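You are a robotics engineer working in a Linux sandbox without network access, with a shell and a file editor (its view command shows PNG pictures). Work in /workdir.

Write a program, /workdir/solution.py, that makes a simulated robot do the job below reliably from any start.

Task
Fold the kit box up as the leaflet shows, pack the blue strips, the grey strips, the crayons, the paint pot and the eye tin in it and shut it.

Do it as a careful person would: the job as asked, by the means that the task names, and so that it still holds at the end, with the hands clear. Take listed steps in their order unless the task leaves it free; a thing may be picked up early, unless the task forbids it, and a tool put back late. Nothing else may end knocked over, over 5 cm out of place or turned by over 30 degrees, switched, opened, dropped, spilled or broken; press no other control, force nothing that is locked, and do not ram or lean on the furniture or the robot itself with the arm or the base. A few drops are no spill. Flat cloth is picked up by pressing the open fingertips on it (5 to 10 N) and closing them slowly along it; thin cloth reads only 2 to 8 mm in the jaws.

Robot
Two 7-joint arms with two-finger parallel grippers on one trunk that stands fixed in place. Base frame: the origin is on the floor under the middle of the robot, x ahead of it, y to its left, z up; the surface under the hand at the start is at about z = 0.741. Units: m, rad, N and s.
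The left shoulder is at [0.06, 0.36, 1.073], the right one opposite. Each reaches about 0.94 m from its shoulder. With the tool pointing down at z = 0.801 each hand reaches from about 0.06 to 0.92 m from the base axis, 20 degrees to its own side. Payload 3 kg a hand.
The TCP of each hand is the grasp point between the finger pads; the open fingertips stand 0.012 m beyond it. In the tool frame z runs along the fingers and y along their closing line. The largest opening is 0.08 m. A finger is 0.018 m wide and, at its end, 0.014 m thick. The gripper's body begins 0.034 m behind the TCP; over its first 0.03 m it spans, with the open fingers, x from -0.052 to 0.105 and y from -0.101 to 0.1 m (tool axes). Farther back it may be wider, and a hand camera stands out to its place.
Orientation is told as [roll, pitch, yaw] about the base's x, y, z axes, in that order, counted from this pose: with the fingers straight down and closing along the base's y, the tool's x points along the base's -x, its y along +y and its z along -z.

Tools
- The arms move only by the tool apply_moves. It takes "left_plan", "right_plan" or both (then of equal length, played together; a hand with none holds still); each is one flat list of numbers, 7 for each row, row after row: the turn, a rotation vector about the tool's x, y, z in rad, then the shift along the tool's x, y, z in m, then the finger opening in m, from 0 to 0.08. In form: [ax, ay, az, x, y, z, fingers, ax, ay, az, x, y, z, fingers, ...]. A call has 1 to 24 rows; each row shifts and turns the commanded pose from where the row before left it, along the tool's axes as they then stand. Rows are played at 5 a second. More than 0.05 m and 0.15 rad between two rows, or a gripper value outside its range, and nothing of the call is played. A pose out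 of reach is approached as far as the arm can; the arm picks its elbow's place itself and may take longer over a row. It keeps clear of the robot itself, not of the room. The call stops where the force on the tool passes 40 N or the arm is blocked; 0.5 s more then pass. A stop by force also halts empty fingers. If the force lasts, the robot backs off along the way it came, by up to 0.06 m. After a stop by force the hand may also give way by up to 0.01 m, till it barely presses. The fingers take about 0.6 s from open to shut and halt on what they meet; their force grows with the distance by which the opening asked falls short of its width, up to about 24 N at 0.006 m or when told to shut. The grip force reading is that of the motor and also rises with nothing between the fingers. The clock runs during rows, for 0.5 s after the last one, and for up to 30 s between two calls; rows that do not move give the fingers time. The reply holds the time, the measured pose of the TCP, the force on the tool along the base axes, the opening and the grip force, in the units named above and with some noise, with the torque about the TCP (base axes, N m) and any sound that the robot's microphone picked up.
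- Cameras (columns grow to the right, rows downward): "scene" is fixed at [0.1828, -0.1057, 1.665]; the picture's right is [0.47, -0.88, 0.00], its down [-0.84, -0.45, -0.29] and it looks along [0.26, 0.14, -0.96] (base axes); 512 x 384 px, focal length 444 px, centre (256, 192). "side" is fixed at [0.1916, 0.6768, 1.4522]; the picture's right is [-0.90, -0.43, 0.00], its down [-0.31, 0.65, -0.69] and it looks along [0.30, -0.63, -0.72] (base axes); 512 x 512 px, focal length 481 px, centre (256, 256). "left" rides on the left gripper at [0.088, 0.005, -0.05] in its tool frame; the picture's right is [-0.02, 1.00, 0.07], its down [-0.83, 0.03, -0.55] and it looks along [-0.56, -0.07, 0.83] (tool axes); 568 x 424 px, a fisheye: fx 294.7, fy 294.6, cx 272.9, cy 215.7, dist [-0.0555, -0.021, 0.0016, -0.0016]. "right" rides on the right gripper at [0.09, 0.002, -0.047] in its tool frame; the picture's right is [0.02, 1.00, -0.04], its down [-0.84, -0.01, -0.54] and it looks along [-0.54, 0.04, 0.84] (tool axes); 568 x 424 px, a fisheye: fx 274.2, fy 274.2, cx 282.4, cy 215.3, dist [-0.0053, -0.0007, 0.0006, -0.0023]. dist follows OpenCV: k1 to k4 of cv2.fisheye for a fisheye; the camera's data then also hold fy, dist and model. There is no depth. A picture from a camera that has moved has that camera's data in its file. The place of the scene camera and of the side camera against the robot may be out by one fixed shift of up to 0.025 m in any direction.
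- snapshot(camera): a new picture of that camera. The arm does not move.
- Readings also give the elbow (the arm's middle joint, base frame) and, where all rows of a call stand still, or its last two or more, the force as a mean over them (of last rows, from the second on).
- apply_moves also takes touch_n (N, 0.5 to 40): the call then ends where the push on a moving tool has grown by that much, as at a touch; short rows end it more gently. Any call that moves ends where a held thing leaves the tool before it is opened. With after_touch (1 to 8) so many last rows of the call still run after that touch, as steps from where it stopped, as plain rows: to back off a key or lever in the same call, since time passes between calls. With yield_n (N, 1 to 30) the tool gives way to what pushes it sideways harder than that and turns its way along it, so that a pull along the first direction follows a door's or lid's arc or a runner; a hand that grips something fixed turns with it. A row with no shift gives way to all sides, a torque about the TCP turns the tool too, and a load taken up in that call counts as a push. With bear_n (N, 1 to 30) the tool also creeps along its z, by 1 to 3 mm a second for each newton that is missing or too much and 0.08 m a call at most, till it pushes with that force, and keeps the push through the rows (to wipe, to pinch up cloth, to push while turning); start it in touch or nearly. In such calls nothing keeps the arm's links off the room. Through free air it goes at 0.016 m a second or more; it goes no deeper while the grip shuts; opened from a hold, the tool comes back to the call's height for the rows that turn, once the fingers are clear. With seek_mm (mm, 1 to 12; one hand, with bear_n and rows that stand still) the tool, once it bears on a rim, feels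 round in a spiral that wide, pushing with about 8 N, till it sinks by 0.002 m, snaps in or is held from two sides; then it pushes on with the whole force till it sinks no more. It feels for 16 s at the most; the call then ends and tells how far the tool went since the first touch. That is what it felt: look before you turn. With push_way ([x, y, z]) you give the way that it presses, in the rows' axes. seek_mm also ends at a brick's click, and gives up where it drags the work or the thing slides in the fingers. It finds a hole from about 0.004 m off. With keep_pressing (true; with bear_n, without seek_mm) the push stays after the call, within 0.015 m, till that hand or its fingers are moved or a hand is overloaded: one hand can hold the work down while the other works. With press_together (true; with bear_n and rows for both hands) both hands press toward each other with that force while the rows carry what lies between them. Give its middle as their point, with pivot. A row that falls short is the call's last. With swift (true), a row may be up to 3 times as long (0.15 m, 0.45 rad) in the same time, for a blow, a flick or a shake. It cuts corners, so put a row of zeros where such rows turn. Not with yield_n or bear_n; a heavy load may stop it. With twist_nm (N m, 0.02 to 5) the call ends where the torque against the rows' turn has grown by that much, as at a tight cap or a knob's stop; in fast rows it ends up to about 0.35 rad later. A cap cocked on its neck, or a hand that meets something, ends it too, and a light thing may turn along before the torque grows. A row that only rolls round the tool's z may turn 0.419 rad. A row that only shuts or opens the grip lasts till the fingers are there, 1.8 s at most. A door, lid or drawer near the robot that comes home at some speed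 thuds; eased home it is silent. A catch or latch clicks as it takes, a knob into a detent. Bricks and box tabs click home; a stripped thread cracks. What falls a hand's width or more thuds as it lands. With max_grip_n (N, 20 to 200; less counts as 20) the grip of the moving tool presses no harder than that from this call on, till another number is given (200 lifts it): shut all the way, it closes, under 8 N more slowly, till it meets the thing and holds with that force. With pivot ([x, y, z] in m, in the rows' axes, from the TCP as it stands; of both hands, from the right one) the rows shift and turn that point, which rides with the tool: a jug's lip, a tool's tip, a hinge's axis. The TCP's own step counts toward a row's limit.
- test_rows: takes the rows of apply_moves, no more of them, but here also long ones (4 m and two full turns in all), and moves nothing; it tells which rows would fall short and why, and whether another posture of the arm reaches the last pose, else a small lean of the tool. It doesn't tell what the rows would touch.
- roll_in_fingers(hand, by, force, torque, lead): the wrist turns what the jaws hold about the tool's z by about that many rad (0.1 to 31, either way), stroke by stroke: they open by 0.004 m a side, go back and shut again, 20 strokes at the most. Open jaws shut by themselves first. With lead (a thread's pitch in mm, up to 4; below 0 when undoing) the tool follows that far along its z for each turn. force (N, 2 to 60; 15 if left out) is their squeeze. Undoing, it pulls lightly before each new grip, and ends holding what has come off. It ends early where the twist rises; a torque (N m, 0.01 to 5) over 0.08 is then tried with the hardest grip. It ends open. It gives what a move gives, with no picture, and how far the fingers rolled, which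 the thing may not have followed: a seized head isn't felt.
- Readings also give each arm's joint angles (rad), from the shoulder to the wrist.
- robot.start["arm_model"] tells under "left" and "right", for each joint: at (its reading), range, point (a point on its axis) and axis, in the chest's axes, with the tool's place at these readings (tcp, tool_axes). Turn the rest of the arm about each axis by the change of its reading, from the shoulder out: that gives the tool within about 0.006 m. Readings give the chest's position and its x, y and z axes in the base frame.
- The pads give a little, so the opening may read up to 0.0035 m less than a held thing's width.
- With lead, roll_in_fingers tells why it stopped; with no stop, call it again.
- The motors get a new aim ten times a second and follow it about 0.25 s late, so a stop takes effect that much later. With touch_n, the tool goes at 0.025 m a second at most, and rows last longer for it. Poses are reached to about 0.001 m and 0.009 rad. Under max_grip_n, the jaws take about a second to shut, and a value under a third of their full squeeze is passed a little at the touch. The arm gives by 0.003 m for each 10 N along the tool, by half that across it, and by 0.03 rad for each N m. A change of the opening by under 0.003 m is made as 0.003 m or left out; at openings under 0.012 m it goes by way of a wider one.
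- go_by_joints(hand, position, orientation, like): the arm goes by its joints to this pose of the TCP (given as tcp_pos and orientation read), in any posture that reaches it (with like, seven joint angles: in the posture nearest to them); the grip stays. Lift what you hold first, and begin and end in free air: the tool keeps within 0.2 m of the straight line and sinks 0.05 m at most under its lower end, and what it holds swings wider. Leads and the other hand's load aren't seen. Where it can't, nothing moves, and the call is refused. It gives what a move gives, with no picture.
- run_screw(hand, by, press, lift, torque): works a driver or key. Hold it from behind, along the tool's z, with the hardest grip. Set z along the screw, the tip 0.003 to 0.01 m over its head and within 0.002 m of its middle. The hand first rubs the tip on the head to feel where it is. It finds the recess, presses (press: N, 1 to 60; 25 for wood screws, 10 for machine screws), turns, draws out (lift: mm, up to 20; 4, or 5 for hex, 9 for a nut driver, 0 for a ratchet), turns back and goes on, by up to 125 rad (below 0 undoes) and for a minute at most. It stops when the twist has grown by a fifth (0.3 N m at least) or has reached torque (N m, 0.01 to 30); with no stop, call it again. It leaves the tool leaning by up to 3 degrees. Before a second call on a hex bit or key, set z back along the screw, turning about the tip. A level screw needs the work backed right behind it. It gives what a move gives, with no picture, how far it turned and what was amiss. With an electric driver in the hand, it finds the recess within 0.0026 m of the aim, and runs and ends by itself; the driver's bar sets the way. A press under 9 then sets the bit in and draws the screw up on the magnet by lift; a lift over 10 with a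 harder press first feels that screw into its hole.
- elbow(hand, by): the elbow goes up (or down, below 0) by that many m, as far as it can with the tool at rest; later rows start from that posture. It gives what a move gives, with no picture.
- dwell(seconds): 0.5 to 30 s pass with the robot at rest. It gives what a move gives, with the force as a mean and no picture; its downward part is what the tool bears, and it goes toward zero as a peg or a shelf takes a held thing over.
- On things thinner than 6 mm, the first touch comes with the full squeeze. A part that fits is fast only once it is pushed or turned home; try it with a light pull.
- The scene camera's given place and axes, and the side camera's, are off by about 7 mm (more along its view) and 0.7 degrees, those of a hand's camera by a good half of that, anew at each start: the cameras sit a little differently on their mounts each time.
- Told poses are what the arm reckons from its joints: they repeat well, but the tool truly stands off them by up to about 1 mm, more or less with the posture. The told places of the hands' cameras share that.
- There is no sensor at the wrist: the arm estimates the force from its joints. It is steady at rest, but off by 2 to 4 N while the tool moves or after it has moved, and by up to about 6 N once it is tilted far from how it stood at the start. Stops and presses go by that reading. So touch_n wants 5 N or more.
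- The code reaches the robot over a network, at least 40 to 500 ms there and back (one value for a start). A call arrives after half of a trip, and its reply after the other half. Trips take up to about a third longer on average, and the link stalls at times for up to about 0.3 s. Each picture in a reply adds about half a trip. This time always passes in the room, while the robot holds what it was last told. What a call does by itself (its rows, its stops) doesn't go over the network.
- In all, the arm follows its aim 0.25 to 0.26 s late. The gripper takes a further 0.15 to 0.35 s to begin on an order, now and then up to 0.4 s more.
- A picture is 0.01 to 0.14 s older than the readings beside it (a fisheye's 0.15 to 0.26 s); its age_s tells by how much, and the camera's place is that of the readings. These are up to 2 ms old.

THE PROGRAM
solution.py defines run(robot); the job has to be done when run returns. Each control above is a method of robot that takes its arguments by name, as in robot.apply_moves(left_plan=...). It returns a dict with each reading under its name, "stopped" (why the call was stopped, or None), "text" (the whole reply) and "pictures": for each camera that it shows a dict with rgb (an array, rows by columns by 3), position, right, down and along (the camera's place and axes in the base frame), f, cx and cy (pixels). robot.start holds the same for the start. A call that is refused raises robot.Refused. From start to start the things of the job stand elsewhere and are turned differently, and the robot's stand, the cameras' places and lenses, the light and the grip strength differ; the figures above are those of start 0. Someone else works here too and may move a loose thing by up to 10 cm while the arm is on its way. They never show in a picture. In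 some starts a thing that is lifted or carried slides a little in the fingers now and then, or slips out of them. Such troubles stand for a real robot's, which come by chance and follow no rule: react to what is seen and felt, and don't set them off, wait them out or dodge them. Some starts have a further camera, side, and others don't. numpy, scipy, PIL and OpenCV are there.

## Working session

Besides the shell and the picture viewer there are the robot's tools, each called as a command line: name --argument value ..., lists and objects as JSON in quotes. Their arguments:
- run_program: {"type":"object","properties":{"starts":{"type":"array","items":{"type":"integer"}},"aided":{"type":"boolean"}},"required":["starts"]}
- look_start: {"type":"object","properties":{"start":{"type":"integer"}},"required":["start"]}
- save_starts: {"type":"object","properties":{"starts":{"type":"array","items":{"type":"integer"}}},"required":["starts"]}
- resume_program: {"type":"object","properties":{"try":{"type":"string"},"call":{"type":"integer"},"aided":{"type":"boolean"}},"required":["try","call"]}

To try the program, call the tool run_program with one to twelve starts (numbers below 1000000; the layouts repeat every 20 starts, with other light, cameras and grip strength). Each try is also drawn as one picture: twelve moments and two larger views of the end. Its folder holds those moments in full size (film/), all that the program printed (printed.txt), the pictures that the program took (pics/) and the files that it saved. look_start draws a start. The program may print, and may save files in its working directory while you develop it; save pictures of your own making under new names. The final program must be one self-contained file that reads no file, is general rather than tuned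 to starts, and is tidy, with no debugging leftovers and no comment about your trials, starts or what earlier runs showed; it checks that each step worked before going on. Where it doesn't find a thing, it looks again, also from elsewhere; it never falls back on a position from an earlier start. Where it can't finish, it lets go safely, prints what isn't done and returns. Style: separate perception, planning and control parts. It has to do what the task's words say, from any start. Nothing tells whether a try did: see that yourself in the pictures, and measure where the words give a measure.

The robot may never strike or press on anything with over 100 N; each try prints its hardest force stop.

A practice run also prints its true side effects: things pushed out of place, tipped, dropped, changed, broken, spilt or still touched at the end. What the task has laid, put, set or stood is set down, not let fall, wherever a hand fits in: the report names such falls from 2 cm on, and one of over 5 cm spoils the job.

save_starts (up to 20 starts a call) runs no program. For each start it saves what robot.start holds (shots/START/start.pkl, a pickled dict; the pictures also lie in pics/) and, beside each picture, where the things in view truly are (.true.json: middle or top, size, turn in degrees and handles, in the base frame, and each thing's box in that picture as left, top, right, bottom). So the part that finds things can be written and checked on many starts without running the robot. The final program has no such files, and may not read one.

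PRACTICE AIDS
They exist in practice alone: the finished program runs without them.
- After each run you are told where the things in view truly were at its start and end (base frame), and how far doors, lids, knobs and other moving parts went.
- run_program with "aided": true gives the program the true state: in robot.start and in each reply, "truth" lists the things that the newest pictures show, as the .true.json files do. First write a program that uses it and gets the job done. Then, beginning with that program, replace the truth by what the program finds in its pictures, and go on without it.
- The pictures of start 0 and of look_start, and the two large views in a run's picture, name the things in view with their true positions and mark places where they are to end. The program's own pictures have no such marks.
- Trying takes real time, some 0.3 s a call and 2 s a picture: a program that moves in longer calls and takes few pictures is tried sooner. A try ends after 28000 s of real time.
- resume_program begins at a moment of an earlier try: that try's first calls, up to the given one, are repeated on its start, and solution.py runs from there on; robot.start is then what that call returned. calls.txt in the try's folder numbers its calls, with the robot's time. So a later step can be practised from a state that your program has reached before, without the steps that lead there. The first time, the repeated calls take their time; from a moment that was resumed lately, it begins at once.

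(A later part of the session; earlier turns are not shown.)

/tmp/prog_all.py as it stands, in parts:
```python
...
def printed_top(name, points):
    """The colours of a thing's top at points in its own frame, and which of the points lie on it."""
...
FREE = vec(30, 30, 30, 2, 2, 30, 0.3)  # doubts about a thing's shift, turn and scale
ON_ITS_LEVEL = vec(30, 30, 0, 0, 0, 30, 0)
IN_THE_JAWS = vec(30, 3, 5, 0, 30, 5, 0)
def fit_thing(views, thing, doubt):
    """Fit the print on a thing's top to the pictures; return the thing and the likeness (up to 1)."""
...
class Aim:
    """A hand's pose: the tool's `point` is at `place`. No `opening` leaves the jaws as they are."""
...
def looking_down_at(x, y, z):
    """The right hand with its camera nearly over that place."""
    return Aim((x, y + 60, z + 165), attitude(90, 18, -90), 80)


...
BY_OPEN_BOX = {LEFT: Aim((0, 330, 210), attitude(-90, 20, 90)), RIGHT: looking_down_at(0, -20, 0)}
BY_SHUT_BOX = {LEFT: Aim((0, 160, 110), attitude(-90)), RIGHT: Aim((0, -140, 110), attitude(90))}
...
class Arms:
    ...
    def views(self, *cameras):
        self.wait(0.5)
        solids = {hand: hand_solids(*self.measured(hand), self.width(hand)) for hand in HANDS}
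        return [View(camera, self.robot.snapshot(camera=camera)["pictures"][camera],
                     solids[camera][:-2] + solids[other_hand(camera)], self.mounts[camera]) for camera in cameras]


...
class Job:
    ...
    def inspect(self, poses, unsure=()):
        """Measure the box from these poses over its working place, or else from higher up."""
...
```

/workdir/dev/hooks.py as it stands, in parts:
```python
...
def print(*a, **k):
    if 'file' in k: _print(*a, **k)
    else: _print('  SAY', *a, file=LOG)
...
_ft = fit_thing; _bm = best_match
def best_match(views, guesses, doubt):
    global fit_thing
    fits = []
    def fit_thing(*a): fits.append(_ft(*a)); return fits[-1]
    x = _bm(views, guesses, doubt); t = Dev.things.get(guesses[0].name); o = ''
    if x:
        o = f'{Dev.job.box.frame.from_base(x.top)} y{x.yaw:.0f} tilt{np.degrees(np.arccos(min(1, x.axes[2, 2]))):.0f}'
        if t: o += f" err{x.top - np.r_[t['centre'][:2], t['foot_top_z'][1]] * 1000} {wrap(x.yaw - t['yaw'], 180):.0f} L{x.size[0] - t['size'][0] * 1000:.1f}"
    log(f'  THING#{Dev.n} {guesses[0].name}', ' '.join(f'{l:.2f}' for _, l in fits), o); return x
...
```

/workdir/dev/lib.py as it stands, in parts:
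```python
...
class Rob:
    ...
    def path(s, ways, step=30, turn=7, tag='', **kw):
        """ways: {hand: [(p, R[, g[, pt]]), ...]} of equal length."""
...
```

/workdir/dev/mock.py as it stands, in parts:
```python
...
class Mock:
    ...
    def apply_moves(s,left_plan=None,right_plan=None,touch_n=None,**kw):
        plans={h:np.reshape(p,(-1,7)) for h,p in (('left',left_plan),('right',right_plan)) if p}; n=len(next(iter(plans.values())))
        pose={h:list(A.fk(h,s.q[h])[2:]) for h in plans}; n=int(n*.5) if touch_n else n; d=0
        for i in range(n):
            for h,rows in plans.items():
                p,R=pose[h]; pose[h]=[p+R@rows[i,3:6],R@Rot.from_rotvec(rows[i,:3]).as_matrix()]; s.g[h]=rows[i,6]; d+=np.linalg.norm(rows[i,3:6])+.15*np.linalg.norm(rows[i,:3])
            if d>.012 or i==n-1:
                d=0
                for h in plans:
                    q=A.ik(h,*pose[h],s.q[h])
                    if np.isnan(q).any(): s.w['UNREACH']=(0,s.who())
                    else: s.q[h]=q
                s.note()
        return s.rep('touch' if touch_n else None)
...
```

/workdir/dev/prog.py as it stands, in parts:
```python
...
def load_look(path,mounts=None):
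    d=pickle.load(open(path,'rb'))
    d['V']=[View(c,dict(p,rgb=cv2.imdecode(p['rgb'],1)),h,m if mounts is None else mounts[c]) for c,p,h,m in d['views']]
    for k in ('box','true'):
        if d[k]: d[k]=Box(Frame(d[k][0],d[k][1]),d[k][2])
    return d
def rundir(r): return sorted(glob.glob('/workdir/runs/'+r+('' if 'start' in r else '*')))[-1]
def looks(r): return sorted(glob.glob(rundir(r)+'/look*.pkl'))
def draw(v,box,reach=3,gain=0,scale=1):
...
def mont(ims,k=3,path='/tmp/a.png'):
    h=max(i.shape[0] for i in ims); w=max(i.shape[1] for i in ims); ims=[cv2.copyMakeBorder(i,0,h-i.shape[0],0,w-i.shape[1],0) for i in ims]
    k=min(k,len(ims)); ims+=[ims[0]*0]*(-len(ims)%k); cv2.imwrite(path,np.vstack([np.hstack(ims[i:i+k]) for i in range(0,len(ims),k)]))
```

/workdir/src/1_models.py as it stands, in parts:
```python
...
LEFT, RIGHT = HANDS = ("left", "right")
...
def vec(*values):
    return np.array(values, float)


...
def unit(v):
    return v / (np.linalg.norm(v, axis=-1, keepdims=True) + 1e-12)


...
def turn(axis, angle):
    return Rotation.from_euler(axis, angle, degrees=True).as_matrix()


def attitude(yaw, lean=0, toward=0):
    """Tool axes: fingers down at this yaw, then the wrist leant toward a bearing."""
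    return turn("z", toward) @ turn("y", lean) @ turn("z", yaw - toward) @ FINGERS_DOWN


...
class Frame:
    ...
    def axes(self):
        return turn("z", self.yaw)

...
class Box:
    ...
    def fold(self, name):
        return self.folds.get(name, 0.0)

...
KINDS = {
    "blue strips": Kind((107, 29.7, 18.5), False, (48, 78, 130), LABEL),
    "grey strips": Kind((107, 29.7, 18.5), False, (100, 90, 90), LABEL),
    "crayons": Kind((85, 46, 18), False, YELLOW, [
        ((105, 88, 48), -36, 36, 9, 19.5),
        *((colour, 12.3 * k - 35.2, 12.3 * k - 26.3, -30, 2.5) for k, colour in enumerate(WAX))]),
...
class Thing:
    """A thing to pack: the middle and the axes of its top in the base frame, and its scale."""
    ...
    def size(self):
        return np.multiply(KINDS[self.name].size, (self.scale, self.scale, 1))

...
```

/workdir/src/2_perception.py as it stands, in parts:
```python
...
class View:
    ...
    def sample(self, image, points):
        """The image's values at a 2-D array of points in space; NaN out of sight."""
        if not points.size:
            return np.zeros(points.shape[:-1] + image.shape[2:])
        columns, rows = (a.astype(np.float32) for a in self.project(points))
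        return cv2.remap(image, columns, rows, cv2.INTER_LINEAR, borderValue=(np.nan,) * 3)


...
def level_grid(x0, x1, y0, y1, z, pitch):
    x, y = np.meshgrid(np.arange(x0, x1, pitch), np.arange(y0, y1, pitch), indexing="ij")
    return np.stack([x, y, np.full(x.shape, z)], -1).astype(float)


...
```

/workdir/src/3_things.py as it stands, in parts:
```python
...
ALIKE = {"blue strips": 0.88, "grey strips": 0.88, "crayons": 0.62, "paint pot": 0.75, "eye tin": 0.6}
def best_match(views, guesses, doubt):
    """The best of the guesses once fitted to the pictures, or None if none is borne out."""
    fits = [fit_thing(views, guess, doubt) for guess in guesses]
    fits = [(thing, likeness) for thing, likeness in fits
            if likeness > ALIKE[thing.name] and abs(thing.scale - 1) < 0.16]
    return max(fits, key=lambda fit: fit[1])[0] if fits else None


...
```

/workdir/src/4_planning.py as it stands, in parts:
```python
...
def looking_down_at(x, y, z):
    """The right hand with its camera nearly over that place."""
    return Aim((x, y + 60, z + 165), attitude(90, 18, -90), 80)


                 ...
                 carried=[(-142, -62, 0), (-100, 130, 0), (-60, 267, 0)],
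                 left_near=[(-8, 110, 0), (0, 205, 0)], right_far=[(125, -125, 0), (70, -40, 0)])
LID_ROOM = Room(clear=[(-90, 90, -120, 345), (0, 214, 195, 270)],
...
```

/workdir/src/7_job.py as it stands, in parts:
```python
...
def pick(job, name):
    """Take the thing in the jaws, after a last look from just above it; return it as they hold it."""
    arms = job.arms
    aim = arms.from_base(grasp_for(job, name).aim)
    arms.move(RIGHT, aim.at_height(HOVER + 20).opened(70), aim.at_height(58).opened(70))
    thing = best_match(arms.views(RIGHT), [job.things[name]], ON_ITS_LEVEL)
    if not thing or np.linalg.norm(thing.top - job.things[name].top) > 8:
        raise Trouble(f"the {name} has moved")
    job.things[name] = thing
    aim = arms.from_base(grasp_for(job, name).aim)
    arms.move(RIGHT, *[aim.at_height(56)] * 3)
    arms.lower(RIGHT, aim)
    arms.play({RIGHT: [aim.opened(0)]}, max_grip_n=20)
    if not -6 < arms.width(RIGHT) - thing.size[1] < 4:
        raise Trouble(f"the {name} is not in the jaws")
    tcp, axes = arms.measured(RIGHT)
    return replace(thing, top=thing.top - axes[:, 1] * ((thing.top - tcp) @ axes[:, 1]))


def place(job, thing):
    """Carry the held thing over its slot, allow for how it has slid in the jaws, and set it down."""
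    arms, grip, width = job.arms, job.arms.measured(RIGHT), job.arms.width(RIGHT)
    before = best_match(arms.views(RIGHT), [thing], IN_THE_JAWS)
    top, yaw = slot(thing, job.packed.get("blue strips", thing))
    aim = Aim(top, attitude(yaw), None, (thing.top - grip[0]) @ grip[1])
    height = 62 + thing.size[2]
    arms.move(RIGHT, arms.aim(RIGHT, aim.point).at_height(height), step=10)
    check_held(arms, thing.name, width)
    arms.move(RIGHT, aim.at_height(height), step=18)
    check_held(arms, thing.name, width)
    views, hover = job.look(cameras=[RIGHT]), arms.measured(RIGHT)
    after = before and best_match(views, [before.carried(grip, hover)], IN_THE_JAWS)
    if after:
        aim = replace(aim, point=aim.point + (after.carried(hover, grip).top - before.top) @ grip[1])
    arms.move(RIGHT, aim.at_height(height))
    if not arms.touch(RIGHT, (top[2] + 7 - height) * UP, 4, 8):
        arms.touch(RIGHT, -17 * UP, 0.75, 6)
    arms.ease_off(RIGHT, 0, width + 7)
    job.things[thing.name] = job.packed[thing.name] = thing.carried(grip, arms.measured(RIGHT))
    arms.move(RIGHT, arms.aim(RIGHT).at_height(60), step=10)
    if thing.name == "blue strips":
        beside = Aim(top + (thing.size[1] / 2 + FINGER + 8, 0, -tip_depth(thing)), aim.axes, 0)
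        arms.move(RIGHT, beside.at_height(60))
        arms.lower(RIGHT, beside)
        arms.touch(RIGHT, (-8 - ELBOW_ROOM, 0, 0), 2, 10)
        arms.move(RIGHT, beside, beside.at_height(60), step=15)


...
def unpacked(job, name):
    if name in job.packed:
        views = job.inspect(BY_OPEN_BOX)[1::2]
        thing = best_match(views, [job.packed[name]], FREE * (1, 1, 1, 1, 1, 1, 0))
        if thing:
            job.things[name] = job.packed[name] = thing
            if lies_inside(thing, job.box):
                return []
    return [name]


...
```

```bash
cd /workdir && cat > /tmp/t1.py <<'E'
import sys; sys.path.insert(0,'dev')
from prog import *
ims=[]
for l in looks('053'):
    d=load_look(l); print(l,d['who'])
    if len(ims)<6: ims+= [np.ascontiguousarray(v.rgb[...,::-1]).astype(np.uint8) for v in d['V']]
mont(ims)
E
python3 /tmp/t1.py
```

```text
/workdir/runs/053_start11/look335.pkl locate<pack
/workdir/runs/053_start11/look338.pkl locate<pack
/workdir/runs/053_start11/look341.pkl pick<pack
/workdir/runs/053_start11/look348.pkl locate<pack
/workdir/runs/053_start11/look351.pkl locate<pack
/workdir/runs/053_start11/look354.pkl pick<pack
/workdir/runs/053_start11/look361.pkl locate<pack
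/workdir/runs/053_start11/look364.pkl locate<pack
/workdir/runs/053_start11/look367.pkl pick<pack
/workdir/runs/053_start11/look374.pkl locate<pack
/workdir/runs/053_start11/look377.pkl locate<pack
/workdir/runs/053_start11/look380.pkl pick<pack
```

View /tmp/a.png

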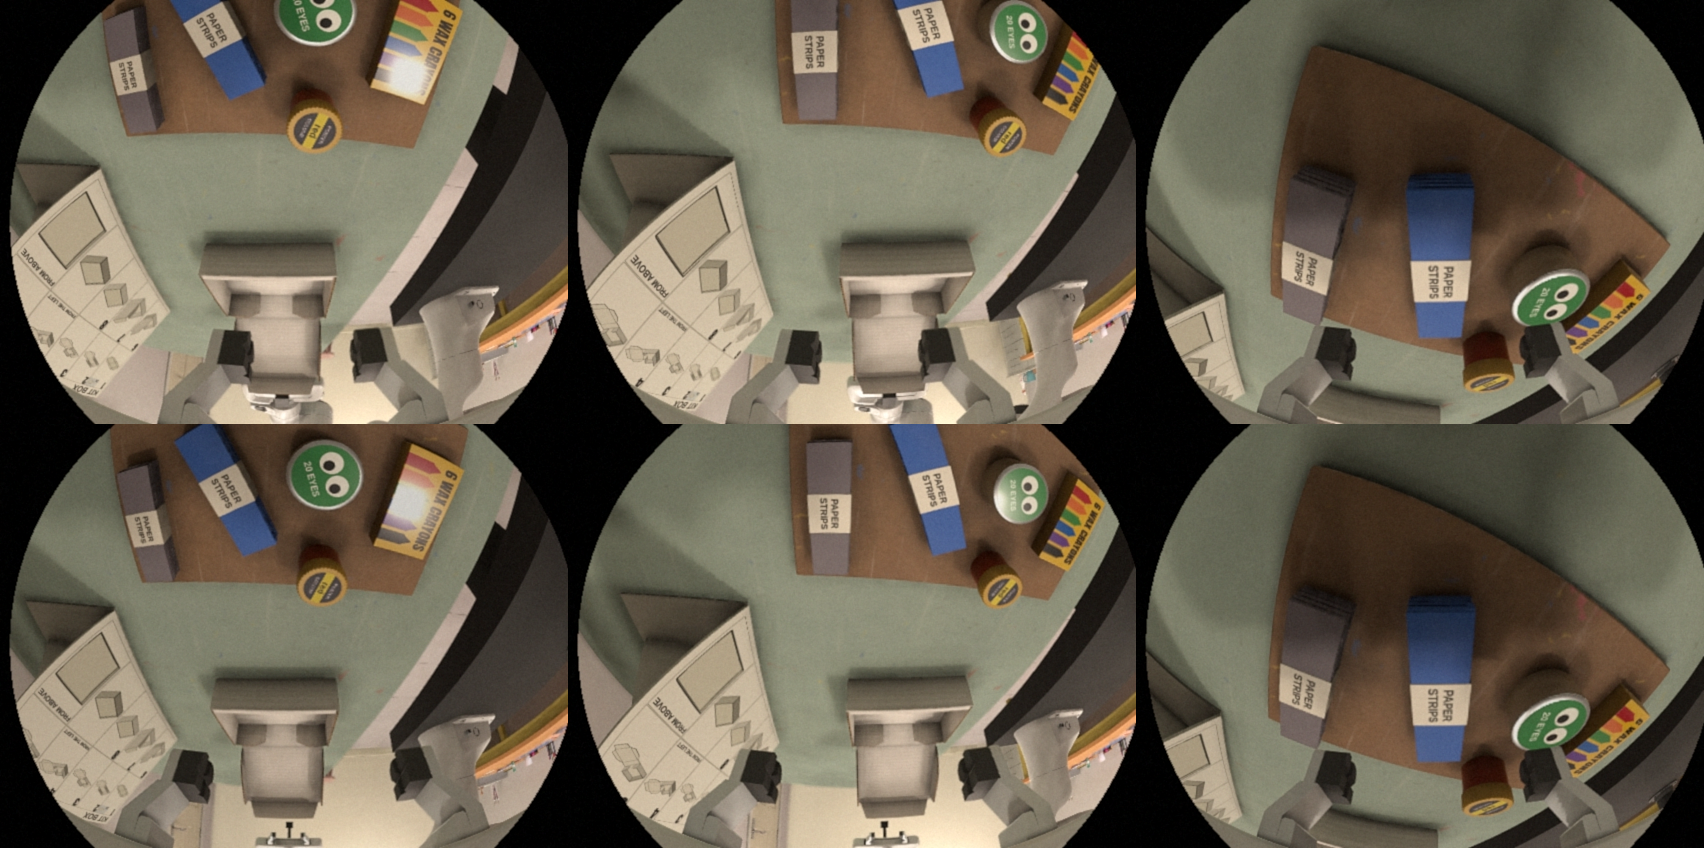

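```bash
cd /workdir && python3 - <<'E'
import re
def sub(f,a,b,n=1):
    s=open(f).read(); assert s.count(a)>=1,(f,a); open(f,'w').write(s.replace(a,b) if n==0 else s.replace(a,b,n))
sub('src/4_planning.py','attitude(90, 18, -90), 80)','attitude(90, 18, 90), 80)')
sub('src/4_planning.py','right_far=[(125, -125, 0), (70, -40, 0)])','right_far=[(125, -125, 0), (70, -40, 0), (-122, 125, 0)])')
sub('dev/mock.py',"n=int(n*.5) if touch_n else n;","touch_n=None if touch_n==10 else touch_n; n=int(n*.5) if touch_n else n;")
sub('src/3_things.py','''    fits = [(thing, likeness) for thing, likeness in fits
            if likeness > ALIKE[thing.name] and abs(thing.scale - 1) < 0.16]''','''    fits = [(thing, likeness) for thing, likeness in fits
            if likeness > ALIKE[thing.name] - leniency and abs(thing.scale - 1) < 0.16]''')
sub('src/3_things.py','def best_match(views, guesses, doubt):','def best_match(views, guesses, doubt, leniency=0.0):')
sub('dev/hooks.py','def best_match(views, guesses, doubt):','def best_match(views, guesses, doubt, *more):')
sub('dev/hooks.py','_bm(views, guesses, doubt)','_bm(views, guesses, doubt, *more)')
sub('src/7_job.py','ON_ITS_LEVEL)','ON_ITS_LEVEL, 0.15)')
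sub('src/7_job.py','IN_THE_JAWS)','IN_THE_JAWS, 0.15)',0)
sub('src/7_job.py','(1, 1, 1, 1, 1, 1, 0))','(1, 1, 1, 1, 1, 1, 0), 0.15)')
E
cat > dev/sub.py <<'E'
def sub(f,a,b,n=1):
    f={'1':'src/1_models.py','2':'src/2_perception.py','3':'src/3_things.py','4':'src/4_planning.py','5':'src/5_moves.py','6':'src/6_control.py','7':'src/7_job.py'}.get(str(f),f); f='/workdir/'+f
    s=open(f).read(); assert s.count(a)==1 or (n==0 and s.count(a)),(f,a,s.count(a)); open(f,'w').write(s.replace(a,b))
E
time python3 dev/mock.py 2 12 455,140,0 470,250,0 2>&1 | tail -30; ./mk 052 15
```

```text
frame 455 140 0
    fold the sides up hands 7 fold_flap:1330
    lock the front wall hands 6 fold_front:1375
    crease the lid's flaps arms 17 lift_flap:1309 | lim 10 take_places:1151
    raise the back wall lim 13 take_places:1149
    shut the lid lim -24 shut:1564
frame 470 250 0
    fold the sides up arms 14 fold_flap:1333 | hands 7 fold_flap:1330
    lock the front wall hands 6 fold_front:1375
    crease the lid's flaps TROUBLE a hand did not get to where it was sent
    crease the lid's flaps UNREACH 0 find_rim:1280
    raise the back wall UNREACH 0 take_places:1151
    shut the lid UNREACH 0 take_places:1151
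resume 052_start11 call 332 pack
real	0m20.699s
user	0m20.611s
sys	0m0.083s
```

```bash
cd /workdir && python3 - <<'E'
import sys; sys.path.insert(0,'dev')
from sub import sub
sub(4,'RIGHT: looking_down_at(0, -60, -10)}','RIGHT: Aim((0, -50, 145), attitude(90))}')
sub(4,'RIGHT: looking_down_at(0, -20, 0)}','RIGHT: Aim((0, -5, 150), attitude(90))}')
E
python3 dev/mock.py 6 12 463,205,0 470,230,0 2>&1 | tail -30; ./mk 052 15
```

```text
frame 463 205 0
    shut the lid lim 8 shut:1564
frame 470 230 0
resume 052_start11 call 332 pack
```

resume_program --try "052_start11" --call 332 --aided true

```text
start 11: the program ran to its end; ended at 813 s after 77 calls; force stops 0; side effects: none; picture: runs/054_start11/film.png
truly, at the start (base frame, m): kit box middle [0.522, 0.119, 0.748], turned -11.0 degrees; blue strips middle [0.477, -0.178, 0.763], turned 111.0 degrees; kit box inside top [0.523, 0.12, 0.749], turned -11.0 degrees; grey strips middle [0.546, -0.16, 0.763], turned 87.0 degrees; crayons middle [0.347, -0.171, 0.763], turned 78.0 degrees; paint pot middle [0.415, -0.11, 0.773], turned 67.0 degrees; eye tin middle [0.415, -0.187, 0.766], turned 105.0 degrees; box leaflet middle [0.775, 0.121, 0.879], turned -102.0 degrees; kit box right back ear middle [0.644, 0.197, 0.748], turned to 0.0 degrees (shut 90.0, open 0.0); kit box right side middle [0.626, 0.099, 0.748], turned to 0.0 degrees (shut 90.0, open 0.0); kit box back wall middle [0.541, 0.217, 0.748], turned to -0.0 degrees (shut 90.0, open 0.0); kit box right lid wing middle [0.652, 0.296, 0.748], turned to 0.0 degrees (shut 90.0, open 0.0); kit box lid middle [0.558, 0.311, 0.748], turned to 0.0 degrees (shut 90.0, open 0.0); kit box right front ear middle [0.607, -0.001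, 0.748], turned to -0.0 degrees (shut 90.0, open 0.0); kit box front wall middle [0.504, 0.02, 0.748], turned to -0.0 degrees (shut 90.0, open 0.0); kit box left back ear middle [0.437, 0.236, 0.748], turned to 0.0 degrees (shut 90.0, open 0.0)
truly, at the end (base frame, m): kit box middle [0.462, 0.15, 0.748], turned 0.0 degrees; blue strips middle [0.412, 0.15, 0.758], turned 90.0 degrees; kit box inside top [0.462, 0.152, 0.749], turned 0.0 degrees; grey strips middle [0.546, -0.16, 0.763], turned 87.0 degrees; crayons middle [0.347, -0.171, 0.763], turned 78.0 degrees; paint pot middle [0.415, -0.11, 0.773], turned 67.0 degrees; eye tin middle [0.415, -0.187, 0.766], turned 105.0 degrees; kit box lid flap middle [0.463, 0.359, 0.897], turned to 64.1 degrees (shut 90.0, open 0.0); packing board middle [0.444, -0.17, 0.751], turned -95.0 degrees; kit box lid middle [0.463, 0.313, 0.83], turned to 0.1 degrees (shut 90.0, open 0.0); kit box right lid wing middle [0.539, 0.303, 0.845], turned to 91.9 degrees (shut 90.0, open 0.0); kit box left lid wing middle [0.386, 0.303, 0.845], turned to 91.6 degrees (shut 90.0, open 0.0); kit box wall top middle [0.462, 0.077, 0.795], turned to 83.0 degrees (shut 90.0, open 0.0); kit box front wall middle [0.462, 0.074, 0.772], turned to 89.4 degrees (shut 90.0, open 0.0); kit box inner wall middle [0.462, 0.081, 0.773], turned to 96.0 degrees (shut 90.0, open 0.0); kit box back wall middle [0.463, 0.244, 0.764], turned to 43.5 degrees (shut 90.0, open 0.0)
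truly, parts that move: kit box right back ear turns from 90 (shut) to 0 (open) degrees: 0 at the start, 0 to 87.5 on the way, 87.4 at the end; kit box right side turns from 90 (shut) to 0 (open) degrees: 0 at the start, 0 to 89.2 on the way, 89.2 at the end; kit box back wall turns from 90 (shut) to 0 (open) degrees: -0 at the start, -0 to 43.7 on the way, 43.5 at the end; kit box right lid wing turns from 90 (shut) to 0 (open) degrees: 0 at the start, 0 to 91.9 on the way, 91.9 at the end; kit box lid turns from 90 (shut) to 0 (open) degrees: 0 at the start, 0 to 0.3 on the way, 0.1 at the end; kit box right front ear turns from 90 (shut) to 0 (open) degrees: -0 at the start, -0 to -0 on the way, -0 at the end; kit box front wall turns from 90 (shut) to 0 (open) degrees: -0 at the start, -0 to 89.4 on the way, 89.4 at the end; kit box left back ear turns from 90 (shut) to 0 (open) degrees: 0 at the start, 0 to 87.6 on the way, 87.6 at the end
FAILED pack the grey strips could not pack the grey strips
```

```bash
cd /workdir && ./lg -1 | cut -c1-170
```

```text
054_start11
== 7 pack the blue strips call 332 t=697.5
#333 swing<locate | r[-38.8,-240.7,165.4] F[0,0,1] g40.5 | BW=44 fs=89 fw=92 FW=89 IW=96 ns=89 nw=92 t=64 WT=83 | box[-2, 1, 0] y0
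#336 swing<locate | r[51.5,-239.8,164.7] F[0,0,1] g40.5
  THING#338 blue strips 0.92 0.80 0.92 0.80 [  13.6 -327.6   24. ] y110 tilt0 err[ 0.1  0.  -1.2] -1 L-1.2
  THING#338 grey strips 0.84 0.97 0.97 0.84 [  82.1 -308.8   25.6] y87 tilt0 err[-0.2  0.3  0.4] -0 L-1.7
  THING#338 crayons 0.84 0.42 0.84 0.42 [-115.3 -321.9   25.3] y78 tilt0 err[ 1.3 -0.3  0.1] 0 L-0.7
  THING#338 paint pot 0.88 0.54 0.88 0.54 [ -48.8 -260.3   45.2] y67 tilt0 err[ 0.2 -0.2  1. ] 0 L-0.7
  THING#338 eye tin 0.89 0.28 0.89 0.26 [ -48.1 -337.2   32.2] y103 tilt0 err[ 0.4 -0.1  1.1] -2 L-1.2
#339 pick<pack | r[14.1,-326.4,58.8] F[-1,-1,1] g70.6 | fbe=88 nbe=88
  THING#341 blue strips 0.84 [  13.  -326.6   24. ] y111 tilt0 err[-0.5  1.  -1.2] -0 L-1.2
#342 pick<pack | r[15.6,-328.8,55.9] F[0,0,2] g39.4
#343 lower<pick | r[15.7,-328.8,11.4] F[1,-1,1] g39.4
#344 pick<pack | r[15.7,-328.8,11.4] F[1,-1,1] g27.4
  THING#346 blue strips 0.57 
#347 place<pack | r[15.4,-329.2,68.1] F[1,0,0] g27.4 | blue[14,-328,73,111,0]
#348 place<pack | r[-37.7,-1.1,68.1] F[0,-2,1] g27.4 | blue[-38,0,73,90,0]
  FIT#350 [464.1 150.9 746.9] y0.1 n116 0.84 err[-0.1  0.1 -0.4] -0.1 
  FIT#350 [464.1 150.9 746.9] y0.1 n115 0.83 err[-0.1  0.1 -0.4] -0.1 
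#351 place<pack | r[-37.3,-1.2,68.2] F[0,-2,-1] g27.4
#352 touch<place | r[-37.0,-1.1,16.8] F[-1,0,1] g27.4 | blue[-37,0,21,90,0]
#353 touch<place | r[-37.0,-1.0,6.4] F[0,-1,2] g27.4 | blue[-37,1,11,90,0] | touch
#354 ease_off<place | r[-37.6,-1.7,6.5] F[0,0,2] g34.3 | box[-2, -1, 0] y-0
#355 place<pack | r[-36.6,-2.1,59.6] F[0,-2,0] g34.3
#356 place<pack | r[-1.2,1.2,59.7] F[0,0,1] g18.4
#357 lower<place | r[-1.2,1.4,8.8] F[1,0,2] g0.0
#358 touch<place | r[-24.3,2.1,9.5] F[2,-1,0] g0.0 | blue[-52,-1,11,90,0]
#359 place<pack | r[-0.9,1.5,60.8] F[0,0,0] g0.0
#360 take_places<inspect | l[-3.5,330.1,124.5] F[-4,-1,2] g80.1 | r[-3.0,-4.1,125.9] F[1,1,1] g80.1
#361 swing<take_places | l[0.0,330.0,210.1] F[-2,0,-1] g80.1
#362 swing<take_places | r[0.3,-4.8,150.0] F[0,0,-1] g80.1
  FIT#365 [462.6 150.7 746.9] y-0.4 n162 0.35 err[-0.6 -0.7 -0.4] 0.4 
  FIT#365 [462.5 150.6 746.9] y-0.3 n161 0.34 err[-0.5 -0.6 -0.4] 0.3 
  THING#365 blue strips 0.97 [-49.5  -1.   20.1] y90 tilt0 err[ 0.9 -0.2 -0.1] -0 L-1.2
== 8 pack the grey strips call 365 t=760.0
#366 swing<locate | r[24.0,-250.1,165.2] F[0,0,1] g80.1
#369 swing<locate | r[114.0,-249.7,165.2] F[-2,0,2] g80.1
  THING#371 grey strips 0.92 [  84.9 -309.9   25. ] y87 tilt0 err[-0.1  0.2 -0.1] -0 L-2.5
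  THING#371 crayons 0.84 [-112.9 -322.6   24.5] y78 tilt0 err[ 1.  -0.4 -0.6] 0 L-0.5
  THING#371 paint pot 0.90 [ -45.9 -261.1   45.1] y67 tilt0 err[ 0.4 -0.3  1. ] 0 L-0.6
  THING#371 eye tin 0.87 [ -45.4 -338.    31.8] y103 tilt1 err[ 0.5 -0.2  0.7] -2 L-1.2
#372 pick<pack | r[84.8,-310.1,57.3] F[0,-1,1] g69.0
  THING#374 grey strips 0.71 
  SAY pack the grey strips: the grey strips has moved
#375 ease_off<back_off | r[84.9,-310.1,57.3] F[0,-1,1] g75.1
#376 ease_off<back_off | r[84.4,-310.1,146.7] F[0,0,0] g75.1
#377 swing<locate | r[23.9,-250.3,165.0] F[0,-1,2] g75.1
#380 swing<locate | r[113.7,-249.8,165.6] F[-1,0,2] g75.1
  THING#382 grey strips 0.92 [  84.9 -309.8   25.1] y87 tilt0 err[-0.1  0.4 -0. ] -0 L-2.8
  THING#382 crayons 0.84 [-113.4 -322.5   24.1] y78 tilt1 err[ 0.5 -0.3 -1.1] 0 L-0.4
  THING#382 paint pot 0.90 [ -46.3 -260.7   44.5] y67 tilt0 err[-0.1  0.1  0.3] 0 L-0.5
  THING#382 eye tin 0.88 [ -45.7 -338.    31.4] y103 tilt1 err[ 0.1 -0.1  0.3] -2 L-1.0
#383 pick<pack | r[85.3,-310.1,57.3] F[-1,-1,1] g71.1
  THING#385 grey strips 0.71 
  SAY pack the grey strips: the grey strips has moved
#386 ease_off<back_off | r[85.3,-310.1,57.6] F[-1,-1,1] g77.2
#387 ease_off<back_off | r[84.8,-310.0,146.7] F[0,0,0] g77.2
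#388 swing<locate | r[23.7,-250.0,165.0] F[0,0,2] g77.2
#391 swing<locate | r[113.4,-249.2,164.6] F[-1,-1,1] g77.2
  THING#393 grey strips 0.92 [  84.9 -309.9   24.8] y87 tilt0 err[-0.1  0.3 -0.3] -0 L-2.6
  THING#393 crayons 0.84 [-112.8 -322.5   24.7] y78 tilt1 err[ 1.1 -0.4 -0.4] 0 L-0.6
  THING#393 paint pot 0.90 [ -45.9 -261.    45.1] y67 tilt0 err[ 0.3 -0.2  1. ] 0 L-0.6
  THING#393 eye tin 0.88 [ -45.4 -338.    31.9] y102 tilt2 err[ 0.5 -0.2  0.8] -3 L-1.2
#394 pick<pack | r[85.4,-310.7,58.5] F[0,-1,2] g70.0
  THING#396 grey strips 0.73 
  SAY pack the grey strips: the grey strips has moved
#397 ease_off<back_off | r[85.4,-310.6,58.8] F[0,-2,1] g76.2
#398 ease_off<back_off | r[85.3,-310.8,149.2] F[-1,1,2] g76.2
#399 swing<locate | r[23.8,-250.3,164.8] F[0,-1,2] g76.2
#402 swing<locate | r[114.1,-249.4,165.4] F[-2,0,2] g76.2
  THING#404 grey strips 0.92 [  84.8 -309.7   24.4] y87 tilt1 err[-0.2  0.5 -0.8] -0 L-2.4
  THING#404 crayons 0.84 [-113.8 -322.4   23.7] y78 tilt1 err[ 0.1 -0.3 -1.4] 0 L-0.3
  THING#404 paint pot 0.90 [ -46.7 -260.5   43.9] y68 tilt0 err[-0.5  0.3 -0.2] 1 L-0.3
  THING#404 eye tin 0.87 [ -46.  -338.    30.9] y102 tilt2 err[-0.2 -0.2 -0.2] -3 L-0.9
#405 pick<pack | r[84.8,-310.5,57.8] F[1,-1,1] g70.0
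  THING#407 grey strips 0.72 
  SAY pack the grey strips: the grey strips has moved
#408 ease_off<back_off | r[84.9,-310.3,58.0] F[0,-1,1] g76.0
#409 ease_off<back_off | r[84.9,-310.5,147.6] F[-1,0,-1] g76.0
FAILED could not pack the grey strips
== end 409 813.4 {'t': 64, 'WT': 83, 'FW': 89, 'IW': 96, 'fw': 92, 'nw': 92, 'fs': 89, 'ns': 89, 'BW': 44, 'fbe': 87, 'nbe': 88}
```

```bash
cd /workdir && cat > dev/show.py <<'E'
"""show.py RUN N[,N..] [box]: pictures of looks; box = draw the true box's silhouette"""
import sys; sys.path.insert(0,'/workdir/dev')
from prog import *
ims=[]
for n in sys.argv[2].split(','):
    d=load_look(rundir(sys.argv[1])+f'/look{int(n):03d}.pkl')
    for v in d['V']:
        ims.append(draw(v,d[sys.argv[3]]) if len(sys.argv)>3 else np.ascontiguousarray(v.rgb[...,::-1]).astype(np.uint8))
mont(ims,2 if len(ims)==4 else 3)
E
python3 dev/show.py 054 374,346,350,365,338 true
```

```text
(no output)
```

View /tmp/a.png

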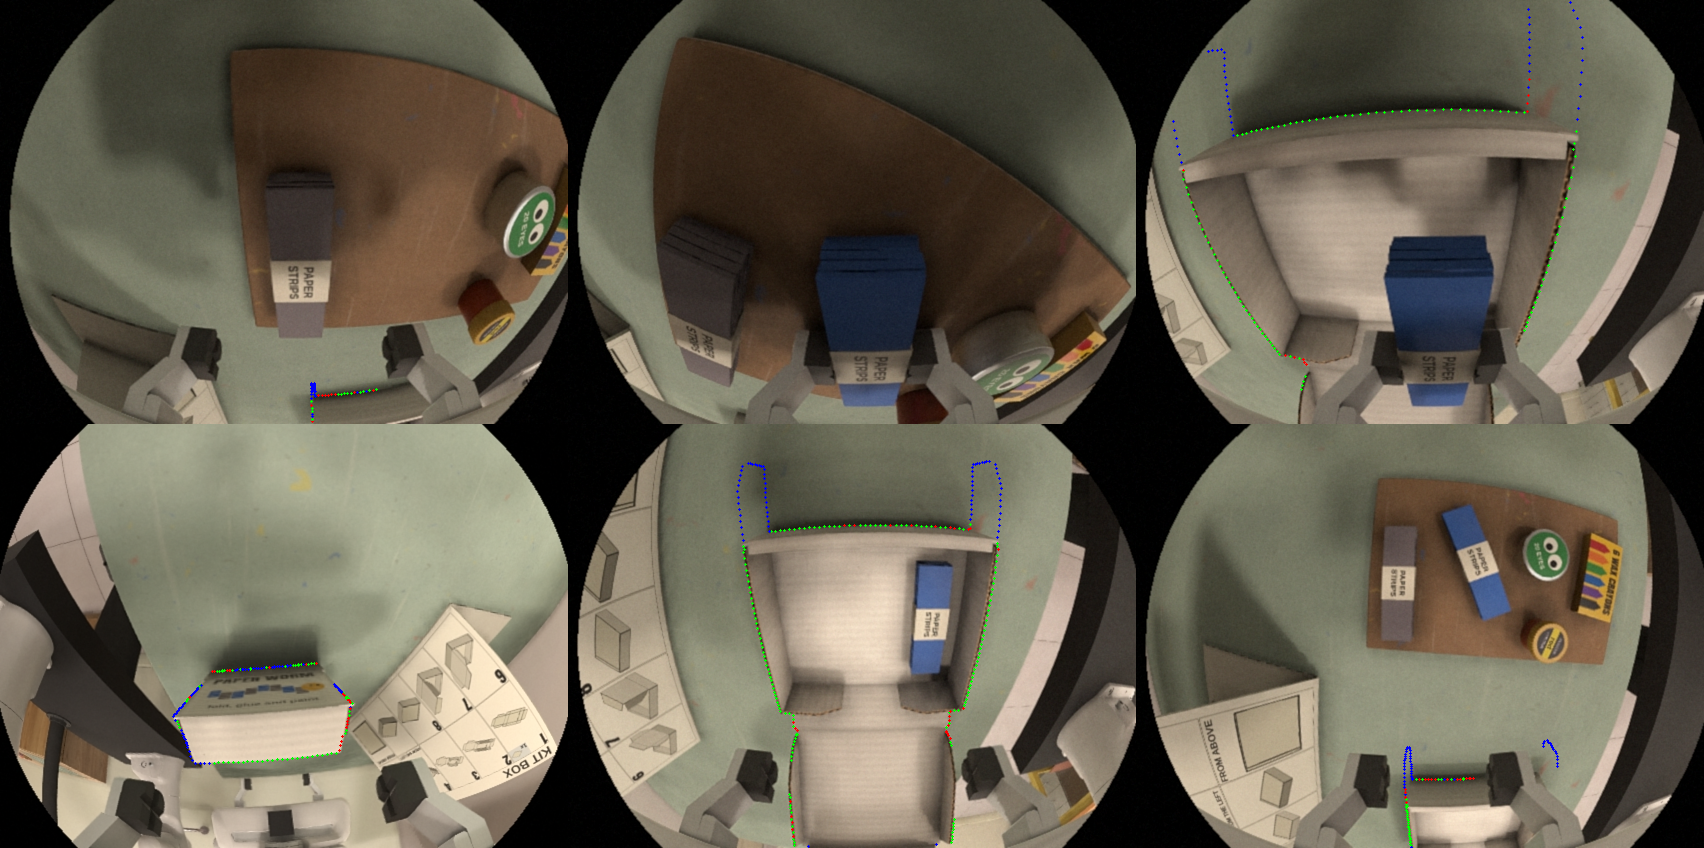

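```bash
cd /workdir && python3 - <<'E'
import sys; sys.path.insert(0,'dev')
from sub import sub
sub(3,'''    """The shades within the mask, blurred, as a unit vector that ignores brightness and most of a cast."""''','''    """The shades within the mask, blurred, as a unit vector that ignores sloping light and most of a cast."""''')
sub(3,'''    values = total / share
    return unit((values - 0.7 * values.mean(0) - 0.3 * values.mean()).ravel())''','''    values = total / share
    for ramp in np.nonzero(mask):
        ramp = unit(ramp - ramp.mean())
        values = values - (ramp * (ramp @ values.mean(1)))[:, None]
    return unit((values - 0.7 * values.mean(0) - 0.3 * values.mean()).ravel())''')
E
cat > /tmp/t2.py <<'E'
import sys; sys.path.insert(0,'dev')
from prog import *
def tt(t): return Thing(t['name'],np.r_[t['centre'][:2],t['foot_top_z'][1]]*1000,turn('z',t['yaw']),t['size'][0]*1000/KINDS[t['name']].size[0])
ims=[]
for n,name,doubt in ((341,'blue strips',ON_ITS_LEVEL),(374,'grey strips',ON_ITS_LEVEL),(346,'blue strips',IN_THE_JAWS),(350,'blue strips',IN_THE_JAWS),(338,'grey strips',FREE)):
    d=load_look(rundir('054')+f'/look{n}.pkl'); t=tt(d['things'][name]); x,l=fit_thing(d['V'],t,doubt); print(n,name,l,x.top-t.top,x.yaw-t.yaw)
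    patch=level_grid(-60,60,-20,20,0,.33); v=d['V'][0]
    ims.append(np.nan_to_num(v.sample(v.rgb,x.top+x.scale*patch@x.axes.T))[...,::-1].astype(np.uint8))
    ims.append(printed_top(name,patch)[0][...,::-1].astype(np.uint8))
mont(ims,10)
E
python3 /tmp/t2.py; ls /tmp/*.py dev/*.py | head -100
```

```text
341 blue strips 0.9367139463642343 [ 0.33 -0.33  0.  ] -0.38204675834985835
374 grey strips 0.9357742560746475 [-0.24  0.93  0.  ] -0.7575927748055022
346 blue strips 0.8961493141011604 [-0.64  1.27 -0.97] 0.11775311201816407
350 blue strips 0.624551819555355 [-0.36 13.8  -4.56] 0.39114509101919737
338 grey strips 0.9726888437640265 [-0.17  0.17  0.66] -0.5479287838198275
/tmp/c1.py
/tmp/prog_all.py
/tmp/t1.py
/tmp/t2.py
dev/arm.py
dev/cam.py
dev/e1.py
dev/e2.py
dev/e3.py
dev/e4.py
dev/e5.py
dev/e6.py
dev/hooks.py
dev/items.py
dev/jl.py
dev/lay.py
dev/lib.py
dev/lib2.py
dev/mock.py
dev/old_job.py
dev/prog.py
dev/show.py
dev/sub.py
dev/t1.py
dev/t2.py
```

View /tmp/a.png

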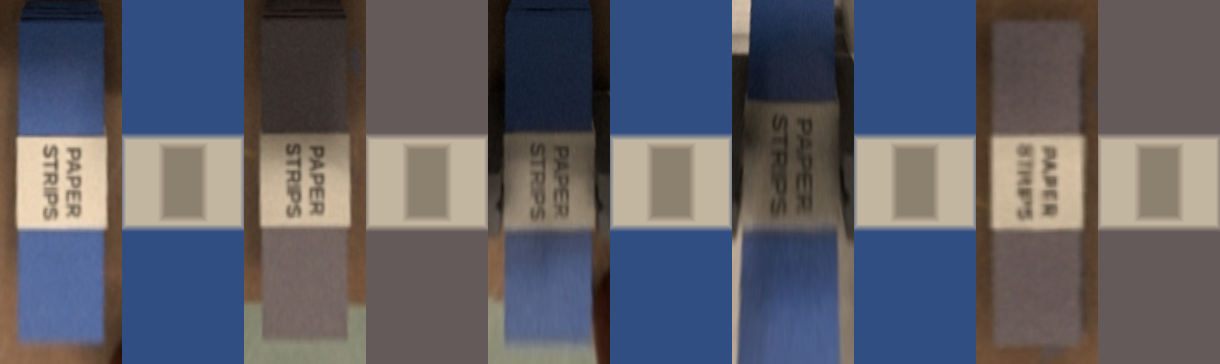

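```bash
cd /workdir && python3 - <<'E'
import sys; sys.path.insert(0,'dev')
from sub import sub
sub(3,'IN_THE_JAWS = vec(30, 3, 5, 0, 30, 5, 0)','IN_THE_JAWS = vec(30, 30, 0, 0, 0, 0, 0)')
sub(7,'def inspect(self, poses, unsure=()):','def inspect(self, poses, unsure=(), cameras=HANDS):')
sub(7,'''        views = self.arms.views(*HANDS)
        try:''','''        views = self.arms.views(*cameras)
        try:''')
sub(7,'views += self.arms.views(*HANDS)','views += self.arms.views(*cameras)')
sub(7,'job.inspect(BY_OPEN_BOX)[1::2]','job.inspect(BY_OPEN_BOX, cameras=[RIGHT])')
sub(7,'job.inspect(BY_OPEN_BOX, {"back wall": range(0, 91, 4)})','job.inspect(BY_OPEN_BOX, {"back wall": range(0, 91, 4)}, [RIGHT])')
sub(7,'''    poses = BY_SHUT_BOX if job.box.fold("lid") > 80 else BY_OPEN_BOX
    job.inspect(poses, {"back wall": range(20, 91, 5), "lid": range(0, 94, 3)})''','''    poses, cameras = (BY_SHUT_BOX, HANDS) if job.box.fold("lid") > 80 else (BY_OPEN_BOX, [RIGHT])
    job.inspect(poses, {"back wall": range(20, 91, 5), "lid": range(0, 94, 3)}, cameras)''')
E
./mk 054 8
```

```text
resume 054_start11 call 365 pack the grey strips
```

resume_program --try "054_start11" --call 365 --aided true

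```text
start 11: the program ran to its end; ended at 1043 s after 177 calls; force stops 0; side effects: none; picture: runs/055_start11/film.png
truly, at the start (base frame, m): kit box middle [0.522, 0.119, 0.748], turned -11.0 degrees; blue strips middle [0.477, -0.178, 0.763], turned 111.0 degrees; kit box inside top [0.523, 0.12, 0.749], turned -11.0 degrees; grey strips middle [0.546, -0.16, 0.763], turned 87.0 degrees; crayons middle [0.347, -0.171, 0.763], turned 78.0 degrees; paint pot middle [0.415, -0.11, 0.773], turned 67.0 degrees; eye tin middle [0.415, -0.187, 0.766], turned 105.0 degrees; box leaflet middle [0.775, 0.121, 0.879], turned -102.0 degrees; kit box right back ear middle [0.644, 0.197, 0.748], turned to 0.0 degrees (shut 90.0, open 0.0); kit box right side middle [0.626, 0.099, 0.748], turned to 0.0 degrees (shut 90.0, open 0.0); kit box back wall middle [0.541, 0.217, 0.748], turned to -0.0 degrees (shut 90.0, open 0.0); kit box right lid wing middle [0.652, 0.296, 0.748], turned to 0.0 degrees (shut 90.0, open 0.0); kit box lid middle [0.558, 0.311, 0.748], turned to 0.0 degrees (shut 90.0, open 0.0); kit box right front ear middle [0.607, -0.001, 0.748], turned to -0.0 degrees (shut 90.0, open 0.0); kit box front wall middle [0.504, 0.02, 0.748], turned to -0.0 degrees (shut 90.0, open 0.0); kit box left back ear middle [0.437, 0.236, 0.748], turned to 0.0 degrees (shut 90.0, open 0.0)
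truly, at the end (base frame, m): kit box middle [0.461, 0.15, 0.748], turned -1.0 degrees; blue strips middle [0.399, 0.152, 0.758], turned 87.0 degrees; kit box inside top [0.461, 0.152, 0.749], turned -1.0 degrees; grey strips middle [0.456, 0.152, 0.758], turned 90.0 degrees; crayons middle [0.435, 0.129, 0.775], turned 179.0 degrees; paint pot middle [0.507, 0.172, 0.768], turned 138.0 degrees; eye tin middle [0.433, 0.184, 0.778], turned 84.0 degrees; kit box wall top middle [0.46, 0.077, 0.795], turned to 83.0 degrees (shut 90.0, open 0.0); kit box lid flap middle [0.463, 0.359, 0.897], turned to 64.1 degrees (shut 90.0, open 0.0); kit box inner wall middle [0.46, 0.081, 0.773], turned to 96.1 degrees (shut 90.0, open 0.0); kit box front wall middle [0.46, 0.074, 0.772], turned to 89.4 degrees (shut 90.0, open 0.0); kit box right side middle [0.542, 0.15, 0.772], turned to 89.2 degrees (shut 90.0, open 0.0); kit box left side middle [0.379, 0.151, 0.772], turned to 89.2 degrees (shut 90.0, open 0.0); kit box right back ear middle [0.517, 0.224, 0.772], turned to 87.4 degrees (shut 90.0, open 0.0); kit box left back ear middle [0.406, 0.225, 0.772], turned to 87.6 degrees (shut 90.0, open 0.0); kit box back wall middle [0.461, 0.244, 0.764], turned to 43.4 degrees (shut 90.0, open 0.0)
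truly, parts that move: kit box right back ear turns from 90 (shut) to 0 (open) degrees: 0 at the start, 0 to 87.5 on the way, 87.4 at the end; kit box right side turns from 90 (shut) to 0 (open) degrees: 0 at the start, 0 to 89.2 on the way, 89.2 at the end; kit box back wall turns from 90 (shut) to 0 (open) degrees: -0 at the start, -0 to 43.7 on the way, 43.4 at the end; kit box right lid wing turns from 90 (shut) to 0 (open) degrees: 0 at the start, 0 to 91.9 on the way, 91.9 at the end; kit box lid turns from 90 (shut) to 0 (open) degrees: 0 at the start, 0 to 0.3 on the way, 0.1 at the end; kit box right front ear turns from 90 (shut) to 0 (open) degrees: -0 at the start, -0 to 89.6 on the way, 89.6 at the end; kit box front wall turns from 90 (shut) to 0 (open) degrees: -0 at the start, -0 to 90.5 on the way, 89.4 at the end; kit box left back ear turns from 90 (shut) to 0 (open) degrees: 0 at the start, 0 to 87.6 on the way, 87.6 at the end
FAILED shut the lid could not shut the lid
```

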